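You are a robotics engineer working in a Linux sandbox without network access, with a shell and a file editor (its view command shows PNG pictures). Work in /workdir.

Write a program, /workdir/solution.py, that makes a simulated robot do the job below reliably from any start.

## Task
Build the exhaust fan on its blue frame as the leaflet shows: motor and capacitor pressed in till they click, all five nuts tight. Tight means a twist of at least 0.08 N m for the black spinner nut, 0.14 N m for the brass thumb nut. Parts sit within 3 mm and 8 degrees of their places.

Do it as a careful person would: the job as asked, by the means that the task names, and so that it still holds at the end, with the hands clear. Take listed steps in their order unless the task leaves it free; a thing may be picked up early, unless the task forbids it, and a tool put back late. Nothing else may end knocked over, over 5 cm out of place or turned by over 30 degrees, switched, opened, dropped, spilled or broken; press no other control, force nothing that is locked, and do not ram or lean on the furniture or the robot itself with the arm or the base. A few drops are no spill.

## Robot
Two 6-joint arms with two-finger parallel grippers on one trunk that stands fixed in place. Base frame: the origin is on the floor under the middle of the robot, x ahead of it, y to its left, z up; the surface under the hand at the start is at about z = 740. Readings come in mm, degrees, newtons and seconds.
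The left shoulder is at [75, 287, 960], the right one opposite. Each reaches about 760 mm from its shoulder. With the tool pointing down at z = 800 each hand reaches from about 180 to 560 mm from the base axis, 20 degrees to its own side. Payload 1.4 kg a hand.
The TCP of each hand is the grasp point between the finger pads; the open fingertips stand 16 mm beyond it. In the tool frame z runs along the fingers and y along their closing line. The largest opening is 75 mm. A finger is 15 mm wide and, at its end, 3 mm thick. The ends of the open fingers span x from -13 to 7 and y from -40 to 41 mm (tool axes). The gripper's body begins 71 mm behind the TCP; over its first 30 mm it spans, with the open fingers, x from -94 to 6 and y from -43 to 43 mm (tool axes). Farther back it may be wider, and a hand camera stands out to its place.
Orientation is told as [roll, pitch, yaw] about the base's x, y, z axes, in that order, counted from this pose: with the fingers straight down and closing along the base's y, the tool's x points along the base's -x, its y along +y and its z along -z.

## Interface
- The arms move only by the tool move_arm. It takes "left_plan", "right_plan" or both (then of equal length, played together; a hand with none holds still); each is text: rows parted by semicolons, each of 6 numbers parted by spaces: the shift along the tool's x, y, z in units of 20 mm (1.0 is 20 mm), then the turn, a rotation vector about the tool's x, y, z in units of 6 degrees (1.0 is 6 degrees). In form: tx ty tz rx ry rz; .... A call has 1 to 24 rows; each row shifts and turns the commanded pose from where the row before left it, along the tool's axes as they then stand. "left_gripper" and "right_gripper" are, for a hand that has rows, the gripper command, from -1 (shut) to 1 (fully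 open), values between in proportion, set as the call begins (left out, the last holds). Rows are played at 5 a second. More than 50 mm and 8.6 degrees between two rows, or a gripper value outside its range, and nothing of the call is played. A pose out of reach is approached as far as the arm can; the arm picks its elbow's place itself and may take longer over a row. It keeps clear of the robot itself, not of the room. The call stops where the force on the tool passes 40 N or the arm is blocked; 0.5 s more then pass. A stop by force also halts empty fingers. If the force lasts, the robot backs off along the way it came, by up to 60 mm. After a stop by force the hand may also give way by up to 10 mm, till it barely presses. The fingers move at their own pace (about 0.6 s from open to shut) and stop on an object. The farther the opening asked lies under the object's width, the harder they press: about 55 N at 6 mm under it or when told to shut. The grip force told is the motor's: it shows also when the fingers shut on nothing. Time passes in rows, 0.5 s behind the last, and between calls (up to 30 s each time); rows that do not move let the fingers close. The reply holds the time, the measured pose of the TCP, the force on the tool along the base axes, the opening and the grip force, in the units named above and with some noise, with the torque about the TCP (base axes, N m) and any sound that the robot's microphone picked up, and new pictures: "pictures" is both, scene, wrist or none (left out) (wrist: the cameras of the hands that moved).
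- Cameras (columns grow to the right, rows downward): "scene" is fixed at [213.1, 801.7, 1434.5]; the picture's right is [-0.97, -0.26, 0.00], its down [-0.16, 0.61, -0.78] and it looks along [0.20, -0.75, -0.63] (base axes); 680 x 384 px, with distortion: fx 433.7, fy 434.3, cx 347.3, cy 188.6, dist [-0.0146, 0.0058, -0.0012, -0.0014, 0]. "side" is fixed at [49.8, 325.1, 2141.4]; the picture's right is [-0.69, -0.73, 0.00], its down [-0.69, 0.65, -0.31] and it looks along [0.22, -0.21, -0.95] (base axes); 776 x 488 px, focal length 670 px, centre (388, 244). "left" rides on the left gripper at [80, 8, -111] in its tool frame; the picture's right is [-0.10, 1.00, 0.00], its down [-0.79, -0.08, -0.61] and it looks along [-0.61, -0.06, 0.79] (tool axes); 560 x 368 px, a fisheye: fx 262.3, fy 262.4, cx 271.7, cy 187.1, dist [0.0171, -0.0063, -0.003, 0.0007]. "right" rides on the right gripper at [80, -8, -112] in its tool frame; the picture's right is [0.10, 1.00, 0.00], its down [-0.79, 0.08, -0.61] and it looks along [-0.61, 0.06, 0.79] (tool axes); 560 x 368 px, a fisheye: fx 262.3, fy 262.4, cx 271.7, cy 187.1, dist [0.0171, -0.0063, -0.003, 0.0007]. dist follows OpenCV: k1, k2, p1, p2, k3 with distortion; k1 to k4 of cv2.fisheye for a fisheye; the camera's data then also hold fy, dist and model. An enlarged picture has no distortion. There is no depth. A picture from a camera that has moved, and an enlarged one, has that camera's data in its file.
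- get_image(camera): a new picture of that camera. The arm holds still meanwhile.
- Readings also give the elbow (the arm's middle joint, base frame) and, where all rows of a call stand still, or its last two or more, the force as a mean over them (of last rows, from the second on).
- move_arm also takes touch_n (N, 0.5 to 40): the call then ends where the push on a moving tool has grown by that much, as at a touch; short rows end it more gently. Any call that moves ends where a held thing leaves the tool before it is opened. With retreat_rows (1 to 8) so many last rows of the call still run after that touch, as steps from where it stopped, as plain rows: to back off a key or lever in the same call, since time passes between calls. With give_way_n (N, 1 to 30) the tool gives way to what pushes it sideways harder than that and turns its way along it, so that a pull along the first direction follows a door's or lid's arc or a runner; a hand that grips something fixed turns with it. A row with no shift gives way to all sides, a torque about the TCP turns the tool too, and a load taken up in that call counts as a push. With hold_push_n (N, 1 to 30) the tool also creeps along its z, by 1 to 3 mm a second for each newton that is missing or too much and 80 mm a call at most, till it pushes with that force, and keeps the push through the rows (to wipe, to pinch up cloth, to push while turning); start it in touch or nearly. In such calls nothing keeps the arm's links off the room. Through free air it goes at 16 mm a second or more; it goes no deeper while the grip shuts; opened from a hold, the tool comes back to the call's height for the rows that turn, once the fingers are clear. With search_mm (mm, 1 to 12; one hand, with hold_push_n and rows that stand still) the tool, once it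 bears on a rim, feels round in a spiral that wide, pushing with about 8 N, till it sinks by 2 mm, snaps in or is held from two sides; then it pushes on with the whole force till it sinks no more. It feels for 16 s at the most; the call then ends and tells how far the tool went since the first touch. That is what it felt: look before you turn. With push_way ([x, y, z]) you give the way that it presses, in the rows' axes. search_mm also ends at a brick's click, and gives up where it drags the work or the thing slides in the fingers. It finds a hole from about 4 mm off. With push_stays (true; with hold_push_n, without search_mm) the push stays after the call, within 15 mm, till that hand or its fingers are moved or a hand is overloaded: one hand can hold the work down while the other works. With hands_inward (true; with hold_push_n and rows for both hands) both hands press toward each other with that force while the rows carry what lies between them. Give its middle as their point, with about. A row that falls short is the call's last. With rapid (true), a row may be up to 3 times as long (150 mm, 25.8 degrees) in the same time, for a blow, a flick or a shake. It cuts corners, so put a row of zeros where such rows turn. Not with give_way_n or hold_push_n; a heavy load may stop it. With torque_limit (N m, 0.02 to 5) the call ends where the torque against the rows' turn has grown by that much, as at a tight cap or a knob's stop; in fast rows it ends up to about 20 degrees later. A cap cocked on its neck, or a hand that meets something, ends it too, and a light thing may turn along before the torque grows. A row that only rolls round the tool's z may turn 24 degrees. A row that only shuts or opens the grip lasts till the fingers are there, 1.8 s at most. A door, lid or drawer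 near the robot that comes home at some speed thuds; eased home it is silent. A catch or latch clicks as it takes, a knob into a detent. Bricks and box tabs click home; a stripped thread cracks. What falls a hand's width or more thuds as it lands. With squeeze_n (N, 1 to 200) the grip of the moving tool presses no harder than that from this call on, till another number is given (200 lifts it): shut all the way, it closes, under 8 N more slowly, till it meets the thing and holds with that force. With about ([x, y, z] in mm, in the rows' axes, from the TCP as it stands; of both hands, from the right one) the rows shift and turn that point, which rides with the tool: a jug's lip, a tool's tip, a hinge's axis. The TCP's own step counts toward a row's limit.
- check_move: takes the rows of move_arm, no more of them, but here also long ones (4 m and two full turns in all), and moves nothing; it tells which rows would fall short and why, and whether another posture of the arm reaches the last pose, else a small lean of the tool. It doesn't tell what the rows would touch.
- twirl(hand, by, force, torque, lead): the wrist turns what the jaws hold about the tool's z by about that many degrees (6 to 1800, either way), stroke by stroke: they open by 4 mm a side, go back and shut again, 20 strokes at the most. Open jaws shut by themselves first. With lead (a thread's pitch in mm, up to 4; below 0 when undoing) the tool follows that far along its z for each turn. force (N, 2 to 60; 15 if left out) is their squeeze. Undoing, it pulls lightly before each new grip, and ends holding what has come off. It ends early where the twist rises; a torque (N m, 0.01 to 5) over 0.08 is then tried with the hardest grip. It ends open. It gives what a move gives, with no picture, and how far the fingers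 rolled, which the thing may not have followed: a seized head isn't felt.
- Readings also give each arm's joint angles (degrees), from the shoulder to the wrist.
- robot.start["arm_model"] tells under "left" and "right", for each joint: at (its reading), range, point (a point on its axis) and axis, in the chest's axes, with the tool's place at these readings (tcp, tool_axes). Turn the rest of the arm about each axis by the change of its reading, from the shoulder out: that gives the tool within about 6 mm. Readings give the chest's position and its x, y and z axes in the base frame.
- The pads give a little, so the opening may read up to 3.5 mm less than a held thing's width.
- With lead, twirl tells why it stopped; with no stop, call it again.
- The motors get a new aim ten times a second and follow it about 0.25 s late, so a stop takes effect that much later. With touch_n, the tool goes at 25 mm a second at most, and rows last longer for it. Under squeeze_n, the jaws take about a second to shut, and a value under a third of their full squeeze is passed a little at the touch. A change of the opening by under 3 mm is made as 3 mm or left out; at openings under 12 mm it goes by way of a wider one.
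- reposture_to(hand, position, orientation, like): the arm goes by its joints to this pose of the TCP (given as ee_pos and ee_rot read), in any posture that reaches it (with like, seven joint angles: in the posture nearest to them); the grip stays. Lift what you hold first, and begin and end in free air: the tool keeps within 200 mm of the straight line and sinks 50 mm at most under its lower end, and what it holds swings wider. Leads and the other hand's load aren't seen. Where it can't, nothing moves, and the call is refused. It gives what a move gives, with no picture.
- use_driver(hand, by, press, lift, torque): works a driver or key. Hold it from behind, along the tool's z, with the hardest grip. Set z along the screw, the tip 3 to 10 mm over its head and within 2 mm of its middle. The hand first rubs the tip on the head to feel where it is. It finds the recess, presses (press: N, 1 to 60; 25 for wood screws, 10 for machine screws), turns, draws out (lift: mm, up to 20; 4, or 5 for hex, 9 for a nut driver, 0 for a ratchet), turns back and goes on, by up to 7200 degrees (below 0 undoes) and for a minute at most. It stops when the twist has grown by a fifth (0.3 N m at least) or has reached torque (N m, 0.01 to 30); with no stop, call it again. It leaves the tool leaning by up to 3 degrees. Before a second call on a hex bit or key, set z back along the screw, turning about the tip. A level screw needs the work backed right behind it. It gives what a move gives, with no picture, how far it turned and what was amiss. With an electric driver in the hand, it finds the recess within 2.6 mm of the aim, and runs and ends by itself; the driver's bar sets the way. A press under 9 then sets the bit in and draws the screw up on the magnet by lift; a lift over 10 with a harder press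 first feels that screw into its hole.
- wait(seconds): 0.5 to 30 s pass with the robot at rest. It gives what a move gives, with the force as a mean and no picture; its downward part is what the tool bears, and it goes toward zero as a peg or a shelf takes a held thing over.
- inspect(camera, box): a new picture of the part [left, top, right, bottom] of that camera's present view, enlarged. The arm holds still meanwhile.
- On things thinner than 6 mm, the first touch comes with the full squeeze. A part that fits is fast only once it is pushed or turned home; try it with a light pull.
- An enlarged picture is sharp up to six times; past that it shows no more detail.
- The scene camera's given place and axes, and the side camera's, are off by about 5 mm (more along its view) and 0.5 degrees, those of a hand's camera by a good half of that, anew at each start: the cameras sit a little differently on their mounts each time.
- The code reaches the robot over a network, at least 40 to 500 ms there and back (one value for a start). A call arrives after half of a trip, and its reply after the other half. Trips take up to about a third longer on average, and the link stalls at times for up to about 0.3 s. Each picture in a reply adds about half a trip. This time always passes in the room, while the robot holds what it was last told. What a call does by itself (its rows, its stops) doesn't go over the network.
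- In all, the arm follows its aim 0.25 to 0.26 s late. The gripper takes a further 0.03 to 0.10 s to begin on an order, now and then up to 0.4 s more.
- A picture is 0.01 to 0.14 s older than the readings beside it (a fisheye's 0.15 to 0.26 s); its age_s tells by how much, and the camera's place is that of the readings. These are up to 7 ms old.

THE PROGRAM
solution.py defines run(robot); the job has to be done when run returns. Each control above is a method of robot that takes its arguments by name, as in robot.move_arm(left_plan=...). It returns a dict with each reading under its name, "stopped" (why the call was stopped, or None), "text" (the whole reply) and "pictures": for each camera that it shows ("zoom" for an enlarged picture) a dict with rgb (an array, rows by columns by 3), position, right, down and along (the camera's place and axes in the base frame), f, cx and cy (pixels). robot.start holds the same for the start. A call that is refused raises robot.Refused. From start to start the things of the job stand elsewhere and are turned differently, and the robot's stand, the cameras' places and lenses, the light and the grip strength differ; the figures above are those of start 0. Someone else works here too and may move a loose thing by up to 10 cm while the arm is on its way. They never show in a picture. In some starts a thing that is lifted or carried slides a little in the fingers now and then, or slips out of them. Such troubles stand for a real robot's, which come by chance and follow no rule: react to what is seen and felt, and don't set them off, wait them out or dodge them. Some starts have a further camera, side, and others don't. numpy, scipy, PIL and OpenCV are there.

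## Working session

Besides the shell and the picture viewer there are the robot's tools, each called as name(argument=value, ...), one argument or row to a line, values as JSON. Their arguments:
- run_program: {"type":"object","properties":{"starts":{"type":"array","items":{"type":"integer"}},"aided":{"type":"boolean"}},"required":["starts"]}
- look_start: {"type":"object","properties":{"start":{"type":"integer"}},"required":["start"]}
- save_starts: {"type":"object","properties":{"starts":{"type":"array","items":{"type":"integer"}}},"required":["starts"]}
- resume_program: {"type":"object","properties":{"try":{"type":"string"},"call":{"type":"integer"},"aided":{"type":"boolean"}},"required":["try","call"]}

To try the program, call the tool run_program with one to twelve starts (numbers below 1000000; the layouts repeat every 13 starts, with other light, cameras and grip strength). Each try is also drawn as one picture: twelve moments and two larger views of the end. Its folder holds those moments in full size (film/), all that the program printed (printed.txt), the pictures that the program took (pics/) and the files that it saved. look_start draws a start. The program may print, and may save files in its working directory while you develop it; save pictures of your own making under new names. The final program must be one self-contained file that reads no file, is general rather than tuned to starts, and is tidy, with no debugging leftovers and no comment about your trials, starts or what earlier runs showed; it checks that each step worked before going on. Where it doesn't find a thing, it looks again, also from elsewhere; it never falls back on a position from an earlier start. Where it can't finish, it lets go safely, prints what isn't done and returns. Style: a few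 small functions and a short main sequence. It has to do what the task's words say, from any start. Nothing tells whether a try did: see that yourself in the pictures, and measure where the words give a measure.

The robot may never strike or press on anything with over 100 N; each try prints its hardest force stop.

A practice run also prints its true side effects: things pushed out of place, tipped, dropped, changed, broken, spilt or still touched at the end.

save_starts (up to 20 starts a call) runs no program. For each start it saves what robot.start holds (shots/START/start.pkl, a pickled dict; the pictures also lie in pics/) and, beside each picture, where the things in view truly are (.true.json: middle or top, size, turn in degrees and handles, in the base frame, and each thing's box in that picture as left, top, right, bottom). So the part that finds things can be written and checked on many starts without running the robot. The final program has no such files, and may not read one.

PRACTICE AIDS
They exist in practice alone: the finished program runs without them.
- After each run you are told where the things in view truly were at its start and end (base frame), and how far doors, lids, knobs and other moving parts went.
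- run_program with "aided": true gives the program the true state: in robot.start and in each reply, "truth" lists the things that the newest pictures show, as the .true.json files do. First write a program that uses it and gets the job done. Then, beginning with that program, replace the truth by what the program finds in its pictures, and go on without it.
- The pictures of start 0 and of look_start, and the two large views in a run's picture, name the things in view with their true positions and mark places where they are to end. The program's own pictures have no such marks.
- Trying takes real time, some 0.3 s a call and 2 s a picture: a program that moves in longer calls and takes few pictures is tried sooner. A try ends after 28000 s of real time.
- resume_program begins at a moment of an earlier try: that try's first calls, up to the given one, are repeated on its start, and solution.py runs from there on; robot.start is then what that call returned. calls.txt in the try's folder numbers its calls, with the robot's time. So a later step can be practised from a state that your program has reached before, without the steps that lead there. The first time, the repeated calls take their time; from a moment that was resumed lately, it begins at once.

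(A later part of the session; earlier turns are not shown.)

```bash
cd /workdir && wc -l src/*.py dev/*.py && cat src/10_geometry.py src/20_solids.py src/30_parts.py
```

```text
   116 src/10_geometry.py
   131 src/20_solids.py
   163 src/30_parts.py
   203 src/40_vision.py
    96 src/45_recognise.py
   195 src/50_hand.py
    61 src/60_travel.py
    95 src/70_calibrate.py
    79 src/75_bench.py
   177 src/78_plan.py
   147 src/80_survey.py
   175 src/82_handle.py
   149 src/86_install.py
    74 src/88_screw.py
   130 src/90_main.py
    98 dev/base0.py
    31 dev/calfit.py
    44 dev/dims.py
     9 dev/ed.py
    47 dev/fingerfit.py
   142 dev/hooks.py
    25 dev/joints.py
    33 dev/layouts.py
    33 dev/lib.py
    14 dev/log.py
    12 dev/mont.py
    14 dev/t1.py
    11 dev/t10.py
    12 dev/t11.py
    12 dev/t2.py
     8 dev/t3.py
    19 dev/t4.py
    27 dev/t5.py
    10 dev/t6.py
     7 dev/t7.py
    21 dev/t8.py
    17 dev/t9.py
   110 dev/trk0.py
  2747 total
"""Builds the exhaust fan on its blue frame. Lengths are in mm, angles in degrees, poses are 4 x 4."""
import itertools
from contextlib import suppress
from copy import copy
from dataclasses import dataclass
from functools import cache, cached_property, partial

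import cv2
import numpy as np
from scipy.optimize import least_squares
from scipy.spatial import ConvexHull

# ---------------------------------------------------------------- poses and arm kinematics

TABLE = 740.0
UP = np.array([0.0, 0.0, 1.0])
FINGERS_DOWN = np.diag([-1.0, 1.0, -1.0])
SHOULDER = {"left": np.array([60.0, 300.0, 960.0]), "right": np.array([60.0, -300.0, 960.0])}
UPPER_ARM, FOREARM, WRIST_LINK, WRIST_TO_TCP = 264.0, (245.0, 0.0, 60.0), 74.03, (44.0, 0.0, 166.3)
JOINT_LOW = np.array([-140, -88, 24, -88, -88, -116])
JOINT_HIGH = np.array([140, 118, 175, 88, 88, 116])


class Trouble(Exception):
    """A step did not work out."""


def norm(v, axis=None):
    return np.linalg.norm(v, axis=axis)


def unit(v):
    return np.asarray(v, float) / (norm(v) + 1e-12)


def wrap(angle, period=360):
    return (angle + period / 2) % period - period / 2


def turn(x=0.0, y=0.0, z=0.0):
    """The rotation matrix of a rotation vector."""
    return cv2.Rodrigues(np.radians([float(x), float(y), float(z)]))[0]


def turn_of(rotation):
    return np.degrees(cv2.Rodrigues(np.ascontiguousarray(rotation[:3, :3]))[0].ravel())


def angle_between(a, b):
    return np.degrees(np.arccos(np.clip(unit(a) @ unit(b), -1, 1)))


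def bearing(v):
    return np.degrees(np.arctan2(v[1], v[0]))


def pose(position=(0, 0, 0), rotation=np.eye(3)):
    result = np.eye(4)
    result[:3, :3], result[:3, 3] = rotation, position
    return result


def inverse(p):
    return pose(-p[:3, :3].T @ p[:3, 3], p[:3, :3].T)


def spun(angle):
    return pose(rotation=turn(z=angle))


def carry(p, points):
    return np.asarray(points, float) @ p[:3, :3].T + p[:3, 3]


def moved(p, change):
    """The pose shifted by change[:3] and turned about its origin by change[3:], if given, in the outer axes."""
    return pose(p[:3, 3] + change[:3], turn(*change[3:]) @ p[:3, :3])


def raised(p, height):
    return moved(p, height * UP)


def change_to(goal, start):
    return np.r_[goal[:3, 3] - start[:3, 3], turn_of(goal[:3, :3] @ start[:3, :3].T)]


def tool_axes(yaw, lean=0.0):
    """Fingers down, leaning toward the bearing yaw; the hand's camera is on the opposite side."""
    return turn(z=yaw) @ turn(y=-lean) @ FINGERS_DOWN


def forward(side, joints):
    a, b, c, d, e, f = joints
    swing = turn(z=a)
    wrist_axes = turn(y=b + c + d - 180)
    wrist = [20, 0, 0] + turn(y=b)[:, 2] * UPPER_ARM + turn(y=b + c - 90) @ FOREARM - wrist_axes[:, 2] * WRIST_LINK
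    axes = swing @ wrist_axes @ turn(x=e) @ FINGERS_DOWN @ turn(z=f)
    return pose(SHOULDER[side] + swing @ wrist + axes @ WRIST_TO_TCP, axes)


def joints_for(side, tool):
    """The joint angles for a tool pose, or for a stack of them; beyond the arm's reach the elbow comes out straight."""
    x, y, z = (tool[..., :3, 3] - tool[..., :3, :3] @ WRIST_TO_TCP - SHOULDER[side]).T
    a = np.arctan2(y, x)
    ahead, left, up = (tool[..., row, :3].T for row in range(3))
    ahead, left = np.cos(a) * ahead + np.sin(a) * left, np.cos(a) * left - np.sin(a) * ahead
    e, pitch = np.arcsin(np.clip(left[2], -1, 1)), np.arctan2(-ahead[2], -up[2])
    f = np.arctan2((ahead[0] * np.sin(pitch) + up[0] * np.cos(pitch)) * np.sin(e) + left[0] * np.cos(e),
                   up[0] * np.sin(pitch) - ahead[0] * np.cos(pitch))
    out, z = np.hypot(x, y) + WRIST_LINK * np.sin(pitch) - 20, z + WRIST_LINK * np.cos(pitch)
    forearm = norm(FOREARM)
    bend = np.arccos(np.clip((out ** 2 + z ** 2 - UPPER_ARM ** 2 - forearm ** 2) / (2 * UPPER_ARM * forearm), -1, 1))
    b = np.arctan2(out, z) - np.arctan2(forearm * np.sin(bend), UPPER_ARM + forearm * np.cos(bend))
    c = bend + np.arctan2(FOREARM[2], FOREARM[0])
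    return np.degrees([a, b, c, pitch + np.pi - b - c, e, f]).T


# ---------------------------------------------------------------- solids and their edges
# An edge sample is a row of six numbers: a point and the edge's direction there.

def line(a, b, step=2.0):
    a, b = np.array(a, float), np.array(b, float)
    count = int(max(2, norm(b - a) // step))
    return np.c_[a + np.outer((np.arange(count) + 0.5) / count, b - a), np.tile(unit(b - a), (count, 1))]


def lines(corners, step=2.0):
    return np.vstack([line(a, b, step) for a, b in zip(corners, corners[1:])])


def ring(radius, z, at=(0, 0), span=(0, 360)):
    count = int((12 + 6 * radius ** 0.6) * (span[1] - span[0]) / 360)
    a = np.radians(span[0] + (span[1] - span[0]) * (np.arange(count) + 0.5) / count)
    return np.c_[at[0] + radius * np.cos(a), at[1] + radius * np.sin(a), a * 0 + z, -np.sin(a), np.cos(a), a * 0]


def carry_edges(p, edges):
    return np.c_[carry(p, edges[:, :3]), edges[:, 3:] @ p[:3, :3].T]


def quartered(edges):
    return np.vstack([carry_edges(spun(90 * k), edges) for k in range(4)])


def faces_of(corners):
    return np.unique(ConvexHull(corners).equations.round(6), axis=0)


class Lathe:
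    """A convex outline of (radius, height) corners, spun about an upright axis."""

    def __init__(self, corners, at=(0, 0), rings=None, limbs=None, span=(0, 360)):
        corners = np.array(corners, float)
        self.at = np.array(at, float)
        solid = corners[:, 0].min() == 0
        self.faces = faces_of(np.vstack([corners, corners * [-1, 1]]) if solid else corners)
        self.radius = corners[:, 0].max()
        heights = corners[corners[:, 0] == self.radius, 1]
        self.limbs = [(heights.min(), heights.max())] if limbs is None else limbs
        rings = corners[corners[:, 0] > 0] if rings is None else rings
        self.rings = [ring(r, z, at, span) for r, z in rings]
        outline = lines(np.c_[corners, corners[:, 0] * 0][list(range(len(corners))) + [0]], 5)
        self.points = np.vstack([ring(r, z, at)[::2 if r > 8 else 5, :3] for r, z in np.r_[outline[:, :2], corners]])

    def distance(self, points):
        flat = np.c_[np.hypot(*(points[:, :2] - self.at).T), points[:, 2]]
        return (flat @ self.faces[:, :2].T + self.faces[:, 2]).max(1)

    def edges(self, eye):
        away = eye[:2] - self.at
        half = np.arccos(min(1, self.radius / (norm(away) + 1e-9)))
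        angles = np.arctan2(away[1], away[0]) + np.array([-half, half])
        sides = self.at + self.radius * np.c_[np.cos(angles), np.sin(angles)]
        return self.rings + [line([*p, low], [*p, high], 1.5 + (high - low) / 25)
                             for p in sides for low, high in self.limbs if high - low > 2]


class Block:
    """The convex hull of some corners, less some upright round holes (x, y, radius)."""

    def __init__(self, corners, holes=()):
        self.corners, self.holes = np.array(corners, float), holes
        self.faces = faces_of(self.corners)
        axes = [np.linspace(a, b, int((b - a) / 7) + 2) for a, b in zip(self.corners.min(0), self.corners.max(0))]
        grid = np.array(list(itertools.product(*axes)))
        self.points = np.vstack([self.corners, grid[abs(self.distance(grid) + 1.9) < 2]])

    def distance(self, points):
        outer = (points @ self.faces[:, :3].T + self.faces[:, 3]).max(1)
        return np.max([outer] + [radius - norm(points[:, :2] - (x, y), 1) for x, y, radius in self.holes], 0)

    def edges(self, eye):
        return []


def bulk(corners, at=(0, 0)):
    """A round solid that takes up room but shows no edges."""
    return Lathe(corners, at, rings=[], limbs=[])


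def box(xs, ys, zs, holes=()):
    return Block(list(itertools.product(xs, ys, zs)), holes)


class Shape:
    """Some solids, and further edges (marks) that show on them."""

    def __init__(self, *solids, marks=()):
        self.solids, self.marks = solids, list(marks)
        self.points = np.vstack([solid.points for solid in solids])
        self.middle = (self.points.min(0) + self.points.max(0)) / 2
        self.reach = norm(self.points - self.middle, 1).max()

    def distance(self, points):
        return np.min([solid.distance(points) for solid in self.solids], 0)

    def skin(self, step):
        """Points all over its surface, about a step apart."""
        axes = [np.linspace(a, b, int((b - a) / step) + 2) for a, b in zip(self.points.min(0), self.points.max(0))]
        grid = np.stack(np.meshgrid(*axes), -1).reshape(-1, 3)
        depth = self.distance(grid)
        return grid[(depth < 0.3 * step) & (depth > -0.9 * step)]

    @cached_property
    def fine_points(self):
        return self.skin(1.8)

    def edges(self, eye):
        return np.vstack(self.marks + [edge for solid in self.solids for edge in solid.edges(eye)])

    def hides(self, points, eye, margin):
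        """Which of the points it hides from the eye, if grown by the margin."""
        rays = eye - points
        rays /= norm(rays, 1)[:, None]
        closest = ((self.middle - points) * rays).sum(1)
        near = norm(points + rays * closest[:, None] - self.middle, 1) < self.reach + margin
        along = np.maximum(closest - self.reach, 0.5)
        end = np.minimum(closest + self.reach, norm(eye - points, 1))
        hidden = np.zeros(len(points), bool)
        open_rays = np.flatnonzero(near & (along < end))
        while len(open_rays):
            gap = self.distance(points[open_rays] + rays[open_rays] * along[open_rays, None]) - margin
            hidden[open_rays] = gap < 0
            along[open_rays] += np.maximum(gap, 0.7)
            open_rays = open_rays[(gap >= 0) & (along[open_rays] < end[open_rays])]
        return hidden


# ---------------------------------------------------------------- the hand and the fan's parts

FINGER_TIP = [(x, y, z) for x, z, thick in ((6.9, 16.3, 2.8), (-5.6, 16.3, 2.8), (-14, 5.7, 4.5), (6.9, -12.5, 7.6),
                                            (-31, -12.5, 7.6)) for y in (0, thick)]
FINGER_ROOT = [(x, y, z) for x, z, thick in ((6.9, -12.5, 7.6), (-31, -12.5, 7.6), (6.9, -66, 29), (-94, -66, 29))
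               for y in (0.5, thick)]
FINGER_EDGES = np.vstack([
    lines([(-5.6, 0.17, 15), (-14, -0.14, 3.25), (-32, 1.04, -14.2)]), line((6, 0.9, 16.3), (6, 2.1, 16.3), 0.15),
    lines([(6.9, 3.25, 12.3), (6.9, 5.2, 1), (6.9, 7.59, -12.5), (6.9, 10.72, -20.2), (6.9, 18.1, -38)])])
FINGERS = {side: Shape(*(Block(np.array(piece) * [1, side, 1]) for piece in (FINGER_TIP, FINGER_ROOT)))
           for side in (1, -1)}
PALM = Shape(box((-94, 9), (-50, 50), (-101, -66)), box((-82, -6), (-38, 38), (-270, -101)))
CAMERA = Shape(Block(carry(pose((80, 0, -111), turn(y=-37.5)), box((-20, 20), (-30, 30), (-30, 2)).corners)),
               box((-10, 70), (-16, 16), (-150, -120)))


def hand_shapes(tool, opening):
    return [(PALM, tool)] + [(finger, tool @ pose((0, side * opening / 2, 0))) for side, finger in FINGERS.items()]


def hand_corners(tool, opening):
    shapes = hand_shapes(tool, opening) + [(CAMERA, tool)]
    return np.vstack([carry(place, solid.corners) for shape, place in shapes for solid in shape.solids])


def finger_outline(opening):
    """The fingers' outline as the hand's camera sees it."""
    edges = FINGER_EDGES + [0, opening / 2, 0, 0, 0, 0]
    return Shape(box((-1, 1), (-1, 1), (0, 2)), marks=[edges, edges * [1, -1, 1, 1, -1, 1]])


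@dataclass(eq=False)
class Kind:
    """A kind of part. Its origin is in the middle of its foot, and its z axis points up when it is in place."""
    name: str
    shape: Shape
    colour: str
    paint: np.ndarray  # points that have this colour
    patch: tuple  # the least and the greatest size of its colour's patch in a picture
    width: float = 0  # between the fingers
    pinches: tuple = ()  # the height of the grip, and how far the fingertips reach past it; the best first
    count: int = 1
    symmetry: int = 0  # the turn after which it looks the same; 0 if it is round
    tilts: tuple = (0,)  # the angles of its axis from upright at which it can rest
    reversible: bool = False
    room: float = 5.5  # beside each finger on the way in
    pinch_aside: float = 0


@dataclass(eq=False)
class Part:
    kind: Kind
    place: np.ndarray
    held: np.ndarray = None  # its pose in the tool's axes while a hand has it
    seat: np.ndarray = None  # its pose in the frame's axes once it is built in
    step: object = None  # the step of the leaflet that built it in

    @property
    def shape(self):
        return self.kind.shape

    @property
    def points(self):
        return carry(self.place, self.shape.points)

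    @property
    def middle(self):
        return carry(self.place, self.shape.middle)

    @property
    def tilt(self):
        return angle_between(self.place[:3, 2], UP)


def dots(*rings):
    return np.vstack([ring(radius, z)[:, :3] for radius, z in rings])


STUDS = [(x, y) for x in (-66.0, 66.0) for y in (-66.0, 66.0)]
STUD_TOP, SHAFT_TOP, SMALL_CUP = 100.1, 97.0, (52.9, 0.0)
SQUARE = quartered(line([80, -70, 0], [80, 70, 0], 5))


def frame_shape():
    spokes = [carry_edges(spun(90 * k), line([34, side * half, 5], [55, side * half, 5], 4))
              for k, half in enumerate((12.5, 7.05, 7.05, 7.05)) for side in (1, -1)]
    cups = [Lathe([(inner, 0), (outer, 0), (outer, top), (inner, top)], at, [(outer, top), (inner, top)], [], span)
            for inner, outer, top, at, span in ((25.4, 29.6, 20.45, (0, 0), (-70, 250)),
                                                (10.35, 12.87, 18.5, SMALL_CUP, (0, 360)))]
    studs = [Lathe([(0, 5), (2.9, 5), (2.9, STUD_TOP - 0.6), (2.4, STUD_TOP), (0, STUD_TOP)], stud,
                   [(2.4, STUD_TOP)], [(6, 20), (88, 99)]) for stud in STUDS]
    return Shape(box((-80, 80), (-80, 80), (0, 5), [(0, 0, 65.8)]), box((-66, 66), (-7.05, 7.05), (0, 5)),
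                 box((-7.05, 7.05), (-66, 66), (0, 5)), box((0, 66), (-12.5, 12.5), (0, 5)), *cups, *studs,
                 marks=[SQUARE + [0, 0, 5, 0, 0, 0], quartered(ring(65.8, 5, span=(18, 72)))] + spokes)


MOTOR_BODY = Shape(Lathe([(0, 0), (23.1, 0), (25, 1.9), (25, 34.1), (23.1, 36), (0, 36)]),
                   Lathe([(0, 36), (7.7, 36), (7.7, 39), (0, 39)], rings=[(7.7, 39)], limbs=[]),
                   Lathe([(0, 39), (3.92, 39), (3.92, 80.7), (0, 80.7)], rings=[(3.92, 80.7)]),
                   Lathe([(0, 80), (2.75, 80), (2.75, 91.4), (2.3, 92), (0, 92)], rings=[(2.3, 92)], limbs=[(83, 91)]))


def motor_marks():
    """The edges of the motor's key, its two screws and its label."""
    key = [(-5.8, -24.35), (-5.8, -34.8), (5.8, -34.8), (5.8, -24.35)]
    label = [turn(z=angle)[:2, 0] * 25.1 for angle in (-71.5, 45.5)]
    return ([lines([(x, y, z) for x, y in key], 1.2) for z in (2.4, 22)] + [line((*p, 2.4), (*p, 22), 1.6) for p in key]
            + [ring(4, 36.7, at) for at in ((-11.8, -12.1), (11.8, 12.1))]
            + [ring(25.1, z, span=(-71.5, 45.5)) for z in (17.9, 31.9)] + [line((*p, 17.9), (*p, 31.9)) for p in label])


def guard_shape():
    arm = [carry_edges(spun(45), line([70, y, 2], [83, y, 2], 3)) for y in (-5.4, 5.4)]
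    lug = np.vstack([ring(3.5, 2.2, (66, 66)), ring(9.7, 2.2, (66, 66), (-80, 170))] + arm)
    lugs = [Block(carry(spun(45 + 90 * k), box((60, 102), (-5, 5), (0, 1.9)).corners)) for k in range(4)]
    return Shape(Lathe([(0, 25), (20.65, 25), (20.65, 37), (19.5, 39), (0, 39)], rings=[(19.05, 39), (4.65, 39)]),
                 bulk([(0, 0), (66, 0), (52, 15), (21, 25), (0, 25)]), *lugs, marks=[ring(67.2, 2.2), quartered(lug)])


def duct_shape():
    return Shape(box((-80, 80), (-80, 80), (30, 33), [(0, 0, 61)] + [(*stud, 3.8) for stud in STUDS]),
                 Lathe([(61, 0), (63.5, 0), (63.5, 33), (61, 33)], rings=[(61, 0), (61, 33)], limbs=[]),
                 marks=[SQUARE + [0, 0, 33, 0, 0, 0], quartered(ring(3.8, 33, (66, 66)))])


FRAME = Kind("frame", frame_shape(), "blue", dots((73, 5)), (60, 200), 59.2, ((16, 8), (17, 6), (18, 5)),
             symmetry=360, room=4)
ROTOR = Kind("rotor", Shape(Lathe([(4.44, 0), (17.9, 0), (17.9, 18), (4.44, 18)], rings=[(17.9, 18)], limbs=[]),
                            Lathe([(4.44, 18), (11.85, 18), (11.85, 30), (4.44, 30)]),
                            bulk([(17, 0), (55, 0), (55, 17.5), (17, 17.5)])),
             "red", dots((8, 30), (15, 18)), (45, 140), 23.7, ((25.5, 5), (27, 4), (28, 3.5)), tilts=(0, 180))
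GUARD = Kind("guard", guard_shape(), "blue", dots((8, 39), (13, 39)), (18, 55), 41.3, ((33, 6), (35, 5), (36, 4)),
             symmetry=90)
DUCT = Kind("duct", duct_shape(), "white", dots((70, 33)), (130, 270), 19, ((31.5, 5),),
            symmetry=90, room=4.5, pinch_aside=70.5)
MOTOR = Kind("motor", Shape(*MOTOR_BODY.solids, box((-5.8, 5.8), (-34.8, -24), (2.4, 22)), marks=motor_marks()),
             "grey", dots((25, 6), (25, 14), (12, 36)), (45, 125), 7.9, ((52, 9), (60, 9)), symmetry=360, tilts=(0, 90), room=8)
SPACER = Kind("spacer", Shape(Lathe([(3.43, 1.2), (4.63, 0), (6.98, 0), (6.98, 75.7), (6.76, 76), (4.63, 76), (3.43, 74.8)],
                                    rings=[(6.98, 0), (4.63, 0), (3.43, 1.2), (6.85, 76), (4.63, 76), (3.43, 74.8)])),
              "grey", dots((5.7, 76), (5.7, 0)), (7, 95), 14, ((64, 10), (66, 4)), count=4, tilts=(0, 90), reversible=True)
CAPACITOR = Kind("capacitor", Shape(Lathe([(0, 0), (8.45, 0), (9.93, 1.3), (9.93, 38.6), (8.5, 40), (0, 40)], limbs=[(2, 17)]),
                                    Lathe([(0, 17.85), (10.2, 17.85), (10.2, 33.85), (0, 33.85)])),
                 "grey", dots((10, 6), (10, 13), (5, 40), (5, 0)), (19, 75), 20.3, ((30, 7), (30, 4)), tilts=(0, 90, 180))
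SPINNER = Kind("spinner nut", Shape(Lathe([(0, 2), (12.9, 2), (12.9, 14.1), (10.85, 18), (0, 18)]),
                                    bulk([(0, 0), (8, 0), (8, 2), (0, 2)]), marks=[ring(3, 0), ring(3.4, 0)]),
               "black", dots((13, 9), (7, 18), (9, 2)), (19, 48), 25.8, ((9.5, 6.5), (11, 4.5)), tilts=(0, 90, 180))
NUT = Kind("thumb nut", Shape(Lathe([(3.42, 6), (11.35, 6), (11.35, 15), (3.42, 15)], rings=[(11.35, 6), (11.3, 15), (3.42, 15)]),
                              Lathe([(3.42, 0), (5.9, 0), (5.9, 6), (3.42, 6)], rings=[(5.9, 0), (3.42, 0)])),
           "yellow", dots((7.5, 15), (8.5, 6), (11.4, 10.5)), (10, 60), 22.5, ((10.5, 7.5), (10.5, 5), (11.5, 4)),
           count=4, tilts=(0, 50, 90, 180))
COLLAR = Kind("collar", Shape(Lathe([(4.38, 0.6), (5, 0), (8.88, 0), (8.88, 12), (5, 12), (4.38, 11.4)],
                                    rings=[(8.88, 0.4), (4.38, 0.6), (8.88, 11.8), (4.38, 11.4)])),
              "yellow", dots((7, 12), (7, 0), (8.9, 6)), (10, 60), 17.7, ((7.5, 5), (9, 4), (10, 3.5)),
              tilts=(0, 90), reversible=True)
PEGS = [bulk([(0, 8), (3, 8), (3, 24), (0, 24)], (45, y)) for y in (-75, -25, 25, 75)]
BOARD = Kind("board", Shape(box((-75, 75), (-100, 100), (0, 8)), *PEGS,
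                            marks=[lines([(-75, -100, 8), (75, -100, 8), (75, 100, 8), (-75, 100, 8), (-75, -100, 8)], 5)]),
             "wood", dots((40, 8)), (0, 0))
FRAME_WITH_SPINNER = Shape(*FRAME.shape.solids, Lathe([(0, 88), (12.9, 88), (12.9, 100.1), (10.85, 104), (0, 104)]),
                           marks=FRAME.shape.marks)
LOOSE_KINDS = [ROTOR, GUARD, DUCT, MOTOR, SPACER, CAPACITOR, SPINNER, NUT, COLLAR]
```

```bash
cd /workdir && cat src/50_hand.py src/60_travel.py
```

```text
# ---------------------------------------------------------------- moving a hand

FULLY_OPEN = 74.9
GEAR_PLAY = np.array([0.15, 0, 0, 0.1, 0.1, 0.08])  # how far each link can trail its motor
FRICTION_TRAIL = np.array([0.06, 0.3, 0.2, 0.35, 0, 0.4])  # how far each sliding motor trails its aim
EAGERNESS = np.array([0.5, 0.5, 0.5, 0, 0, 0])  # by how many rows each joint follows sooner than the wrist


def row_text(before, after):
    step = inverse(before) @ after
    return " ".join("%.5f" % value for value in np.r_[step[:3, 3] / 20, turn_of(step) / 6])


def nearest_on(path, reading):
    """Where along its path a stopped arm now aims."""
    between = [moved(a, change_to(b, a) * share) for a, b in zip(path, path[1:]) for share in np.linspace(0, 1, 25)]
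    return min(between, key=lambda aim: norm(change_to(aim, reading)))


def in_step(start, path):
    """The path with the big joints held back, so that they keep time with the slower wrist."""
    if len(path) < 3:
        return path
    path = np.vstack([start, path, path[-1]])
    return path[1:] - EAGERNESS * np.diff(path, axis=0)


class Hand:
    """One arm. Its poses are true ones: the readings corrected by the errors found in calibration."""

    def __init__(self, robot, side):
        self.robot, self.side, self.reply = robot, side, robot.start
        self.errors = np.zeros(12)  # six joint offsets, a shift of the shoulder, a turn of the camera
        self.aim, self.angles = self.reading, joints_for(side, self.reading)
        self.mount = inverse(self.reading) @ camera_pose(robot.start["pictures"][side])
        self.lens = robot.start["pictures"][side]
        self.gains = white_balance(self.lens["rgb"])
        self.load, self.plan, self.at_rest, self.clicked = None, None, True, False

    @property
    def reading(self):
        roll, pitch, yaw = self.reply[self.side + "_ee_rot"]
        return pose(self.reply[self.side + "_ee_pos"], turn(z=yaw) @ turn(y=pitch) @ turn(x=roll) @ FINGERS_DOWN)

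    @property
    def opening(self):
        return self.reply[self.side + "_width"]

    @property
    def force(self):
        return np.array(self.reply[self.side + "_ft_force"])

    @property
    def twist(self):
        return self.reply[self.side + "_wrist_torque"][2]

    @property
    def strain(self):
        """How far the hand is from where it is aimed."""
        return change_to(self.aim, self.reading)

    @property
    def tool(self):
        return self.corrected(self.angles)

    @property
    def goal(self):
        return self.corrected(joints_for(self.side, self.aim))

    def corrected(self, angles):
        return pose(self.errors[6:9]) @ forward(self.side, angles + self.errors[:6])

    def joints(self, tool):
        return joints_for(self.side, pose(-self.errors[6:9]) @ tool) - self.errors[:6]

    def slack(self, tool):
        """How many degrees the joint nearest to its limit has left at a pose."""
        joints = self.joints(tool)
        return np.minimum(joints - JOINT_LOW, JOINT_HIGH - joints).min(-1)

    def camera_at(self, tool):
        return tool @ pose(rotation=turn(*self.errors[9:])) @ self.mount

    def call(self, control, **arguments):
        try:
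            self.reply, self.at_rest = getattr(self.robot, control)(**arguments), control == "wait"
        except self.robot.Refused as refusal:
            raise Trouble("the robot refused a call: %s" % refusal)
        self.clicked |= any(sound in str(self.reply.get("heard")) for sound in ("snap", "click"))
        motors = joints_for(self.side, self.reading)
        self.angles = np.clip(self.angles, motors - GEAR_PLAY, motors + GEAR_PLAY)
        return self.reply

    def rest(self):
        if not self.at_rest:
            self.call("wait", seconds=0.5)

    def play(self, path, opening=None, **options):
        """Plays joint angles as rows. Gives the reason if the arm was stopped."""
        if opening is not None:
            options[self.side + "_gripper"] = float(np.clip(2 * opening / FULLY_OPEN - 1, -1, 1))
        for first in range(0, len(path), 23):
            rows = in_step(joints_for(self.side, self.aim), np.clip(path[first:first + 23], JOINT_LOW, JOINT_HIGH))
            part = [self.aim] + [forward(self.side, joints) for joints in rows]
            options[self.side + "_plan"] = ";".join(map(row_text, part, part[1:]))
            stopped = self.call("move_arm", **options)["stopped"]
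            self.aim = part[-1]
            if stopped:
                self.aim = self.reading if "measured" in stopped else nearest_on(part, self.reading)
                return stopped
        return None

    def straight(self, start, end, step):
        change = change_to(end, start)
        count = int(max(norm(change[:3]) / step, norm(change[3:]) / min(7.5, step))) + 1
        return [self.joints(moved(start, change * (k + 1) / count)) for k in range(count)]

    def swung(self, start, end, step=40):
        first, last = self.joints(start), self.joints(end)
        for count in itertools.count(1 + int(abs(last - first).max() / 8)):
            path = np.linspace(first, last, count + 1)
            tools = [forward(self.side, joints) for joints in path]
            changes = np.array(list(map(change_to, tools, tools[1:])))
            if norm(changes[:, :3], 1).max() < step and norm(changes[:, 3:], 1).max() < 8:
                return list(path[1:])

    def shift(self, change, step=12, **options):
        return self.play(self.straight(self.goal, moved(self.goal, change), step), **options)

    def move(self, tool, step=12, **options):
        """Goes straight by what is missing to the pose."""
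        return self.shift(change_to(tool, self.tool), step, **options)

    def stay(self, rows=1, **options):
        return self.play([self.joints(self.goal)] * rows, **options)

    def relax(self):
        if norm(self.strain[:3]) > 3 or norm(self.strain[3:]) > 1.5:
            self.shift(-self.strain)

    def nudge(self, change):
        self.shift(change)
        if norm(self.strain[:3]) > 18:
            raise Trouble("something is in the way of the %s hand" % self.side)

    def settle(self, tool, within, tries=4):
        gain, before = 0.9, np.zeros(6)
        for _ in range(tries):
            change = change_to(tool, self.tool)
            if norm(change[:3]) < within and norm(change[3:]) < within + 0.3:
                break
            gain *= 0.6 if change[:3] @ before[:3] < 0 else 1
            self.nudge(change * [1, 1, 1, 0.6, 0.6, 0.6] * gain)
            before = change

    def sink_to(self, tool, within, way=UP, tries=6):
        """Comes down to the pose in ever shorter steps: joints that keep sliding one way stick less."""
        for _ in range(tries):
            change = change_to(tool, self.tool)
            height = -change[:3] @ way
            aside = change[:3] + height * way
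            if norm(aside) < within and abs(height) < 1.5:
                break
            self.nudge(np.r_[0.6 * aside - 0.55 * height * way, 0.5 * change[3:]])

    def holds(self):
        return self.load is not None and abs(self.opening - self.plan.width + 1) < 3.5

    def check_load(self):
        if not self.holds():
            raise Trouble("the %s has slipped out of the fingers" % self.load.kind.name)

    def view_blockers(self):
        return hand_shapes(self.tool, self.opening) + ([(self.load.shape, self.tool @ self.load.held)] if self.load else [])

    def view(self, picture):
        balanced = np.clip(picture["rgb"] * self.gains, 0, 255).round().astype(np.uint8)
        return View(dict(picture, rgb=balanced), self.camera_at(self.tool), self.view_blockers())

    def zoom(self, points):
        """An enlarged picture that holds the points."""
        self.rest()
        lens = View(self.lens, self.camera_at(self.tool))
        pixels = lens.pixels(points)
        low, high = pixels.min(0), pixels.max(0)
        size = np.clip((high - low).max(), 80, lens.size[1])
        corner = np.clip((low + high - size) / 2, 0, lens.size - size)
        reply = self.robot.inspect(camera=self.side, box=[int(v) for v in np.r_[corner, corner + size]])
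        return self.view(reply["pictures"]["zoom"])

    def wide_view(self):
        self.rest()
        return self.view(self.robot.get_image(camera=self.side)["pictures"][self.side])


# ---------------------------------------------------------------- getting about

CLEAR_HEIGHT = TABLE + 145


def within_reach(hand, tool):
    inward = unit((SHOULDER[hand.side] - tool[:3, 3]) * [1, 1, 0])
    for _ in range(40):
        if hand.joints(tool)[2] > JOINT_LOW[2] + 3:
            break
        tool = moved(tool, 4 * inward)
    return tool


def hover(hand, tool):
    """The pose lifted till the hand and its load pass over everything."""
    points = hand_corners(tool, FULLY_OPEN)
    if hand.load:
        points = np.vstack([points, carry(tool @ hand.load.held, hand.load.shape.points)])
    return within_reach(hand, raised(tool, max(0, CLEAR_HEIGHT - points[:, 2].min())))


def travel(hand, tool, **options):
    """Goes up, across above everything, and down to the pose."""
    if norm(hand.strain[:3]) > 9 or norm(hand.strain[3:]) > 3:
        hand.aim = hand.reading
    start, end = hover(hand, hand.goal), hover(hand, tool)
    across = [hover(hand, hand.corrected(joints)) for joints in hand.swung(start, end, 34)]
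    path = hand.straight(hand.goal, start, 25)
    for before, after in zip([start] + across, across):
        path += hand.swung(before, after, 48)
    if norm(change_to(tool, end)) > 1:
        path += path[-1:] + hand.straight(end, tool, 25)
    stopped = hand.play(path, **options)
    if stopped:
        raise Trouble("the %s arm was stopped on its way: %s" % (hand.side, stopped))


def park(hand):
    outward = 1 if hand.side == "left" else -1
    aside = pose(SHOULDER[hand.side] + [190, 130 * outward, 30], tool_axes(35 * outward))
    if norm(change_to(aside, hand.goal)) > 20:
        travel(hand, aside)


def look_pose(hand, point, distance, twist=0.0, slant=0.0):
    """A pose in free air from which the camera sees the point just beyond the fingertips, as steeply as it can."""
    toward = bearing(point - SHOULDER[hand.side])
    for further, lean, share in itertools.product((0, 50, 100, 200), np.arange(slant - 10, 56, 5), (1, 0.5, 0)):
        axes = tool_axes(toward, lean) @ turn(z=twist * share)
        target = hand.mount[:3, 3] * [1, 0, 1] + (distance + further) * turn(y=-17)[:, 2]
        tool = pose(point - axes @ target, axes)
        if hand.slack(tool) > 6 and hand_corners(tool, FULLY_OPEN)[:, 2].min() > CLEAR_HEIGHT - 1:
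            return tool
    raise Trouble("the %s camera has no view of %s" % (hand.side, point.round()))


def look(hand, point, distance, twist=0.0, slant=0.0):
    travel(hand, look_pose(hand, np.asarray(point, float), distance, twist, slant), opening=FULLY_OPEN)
```

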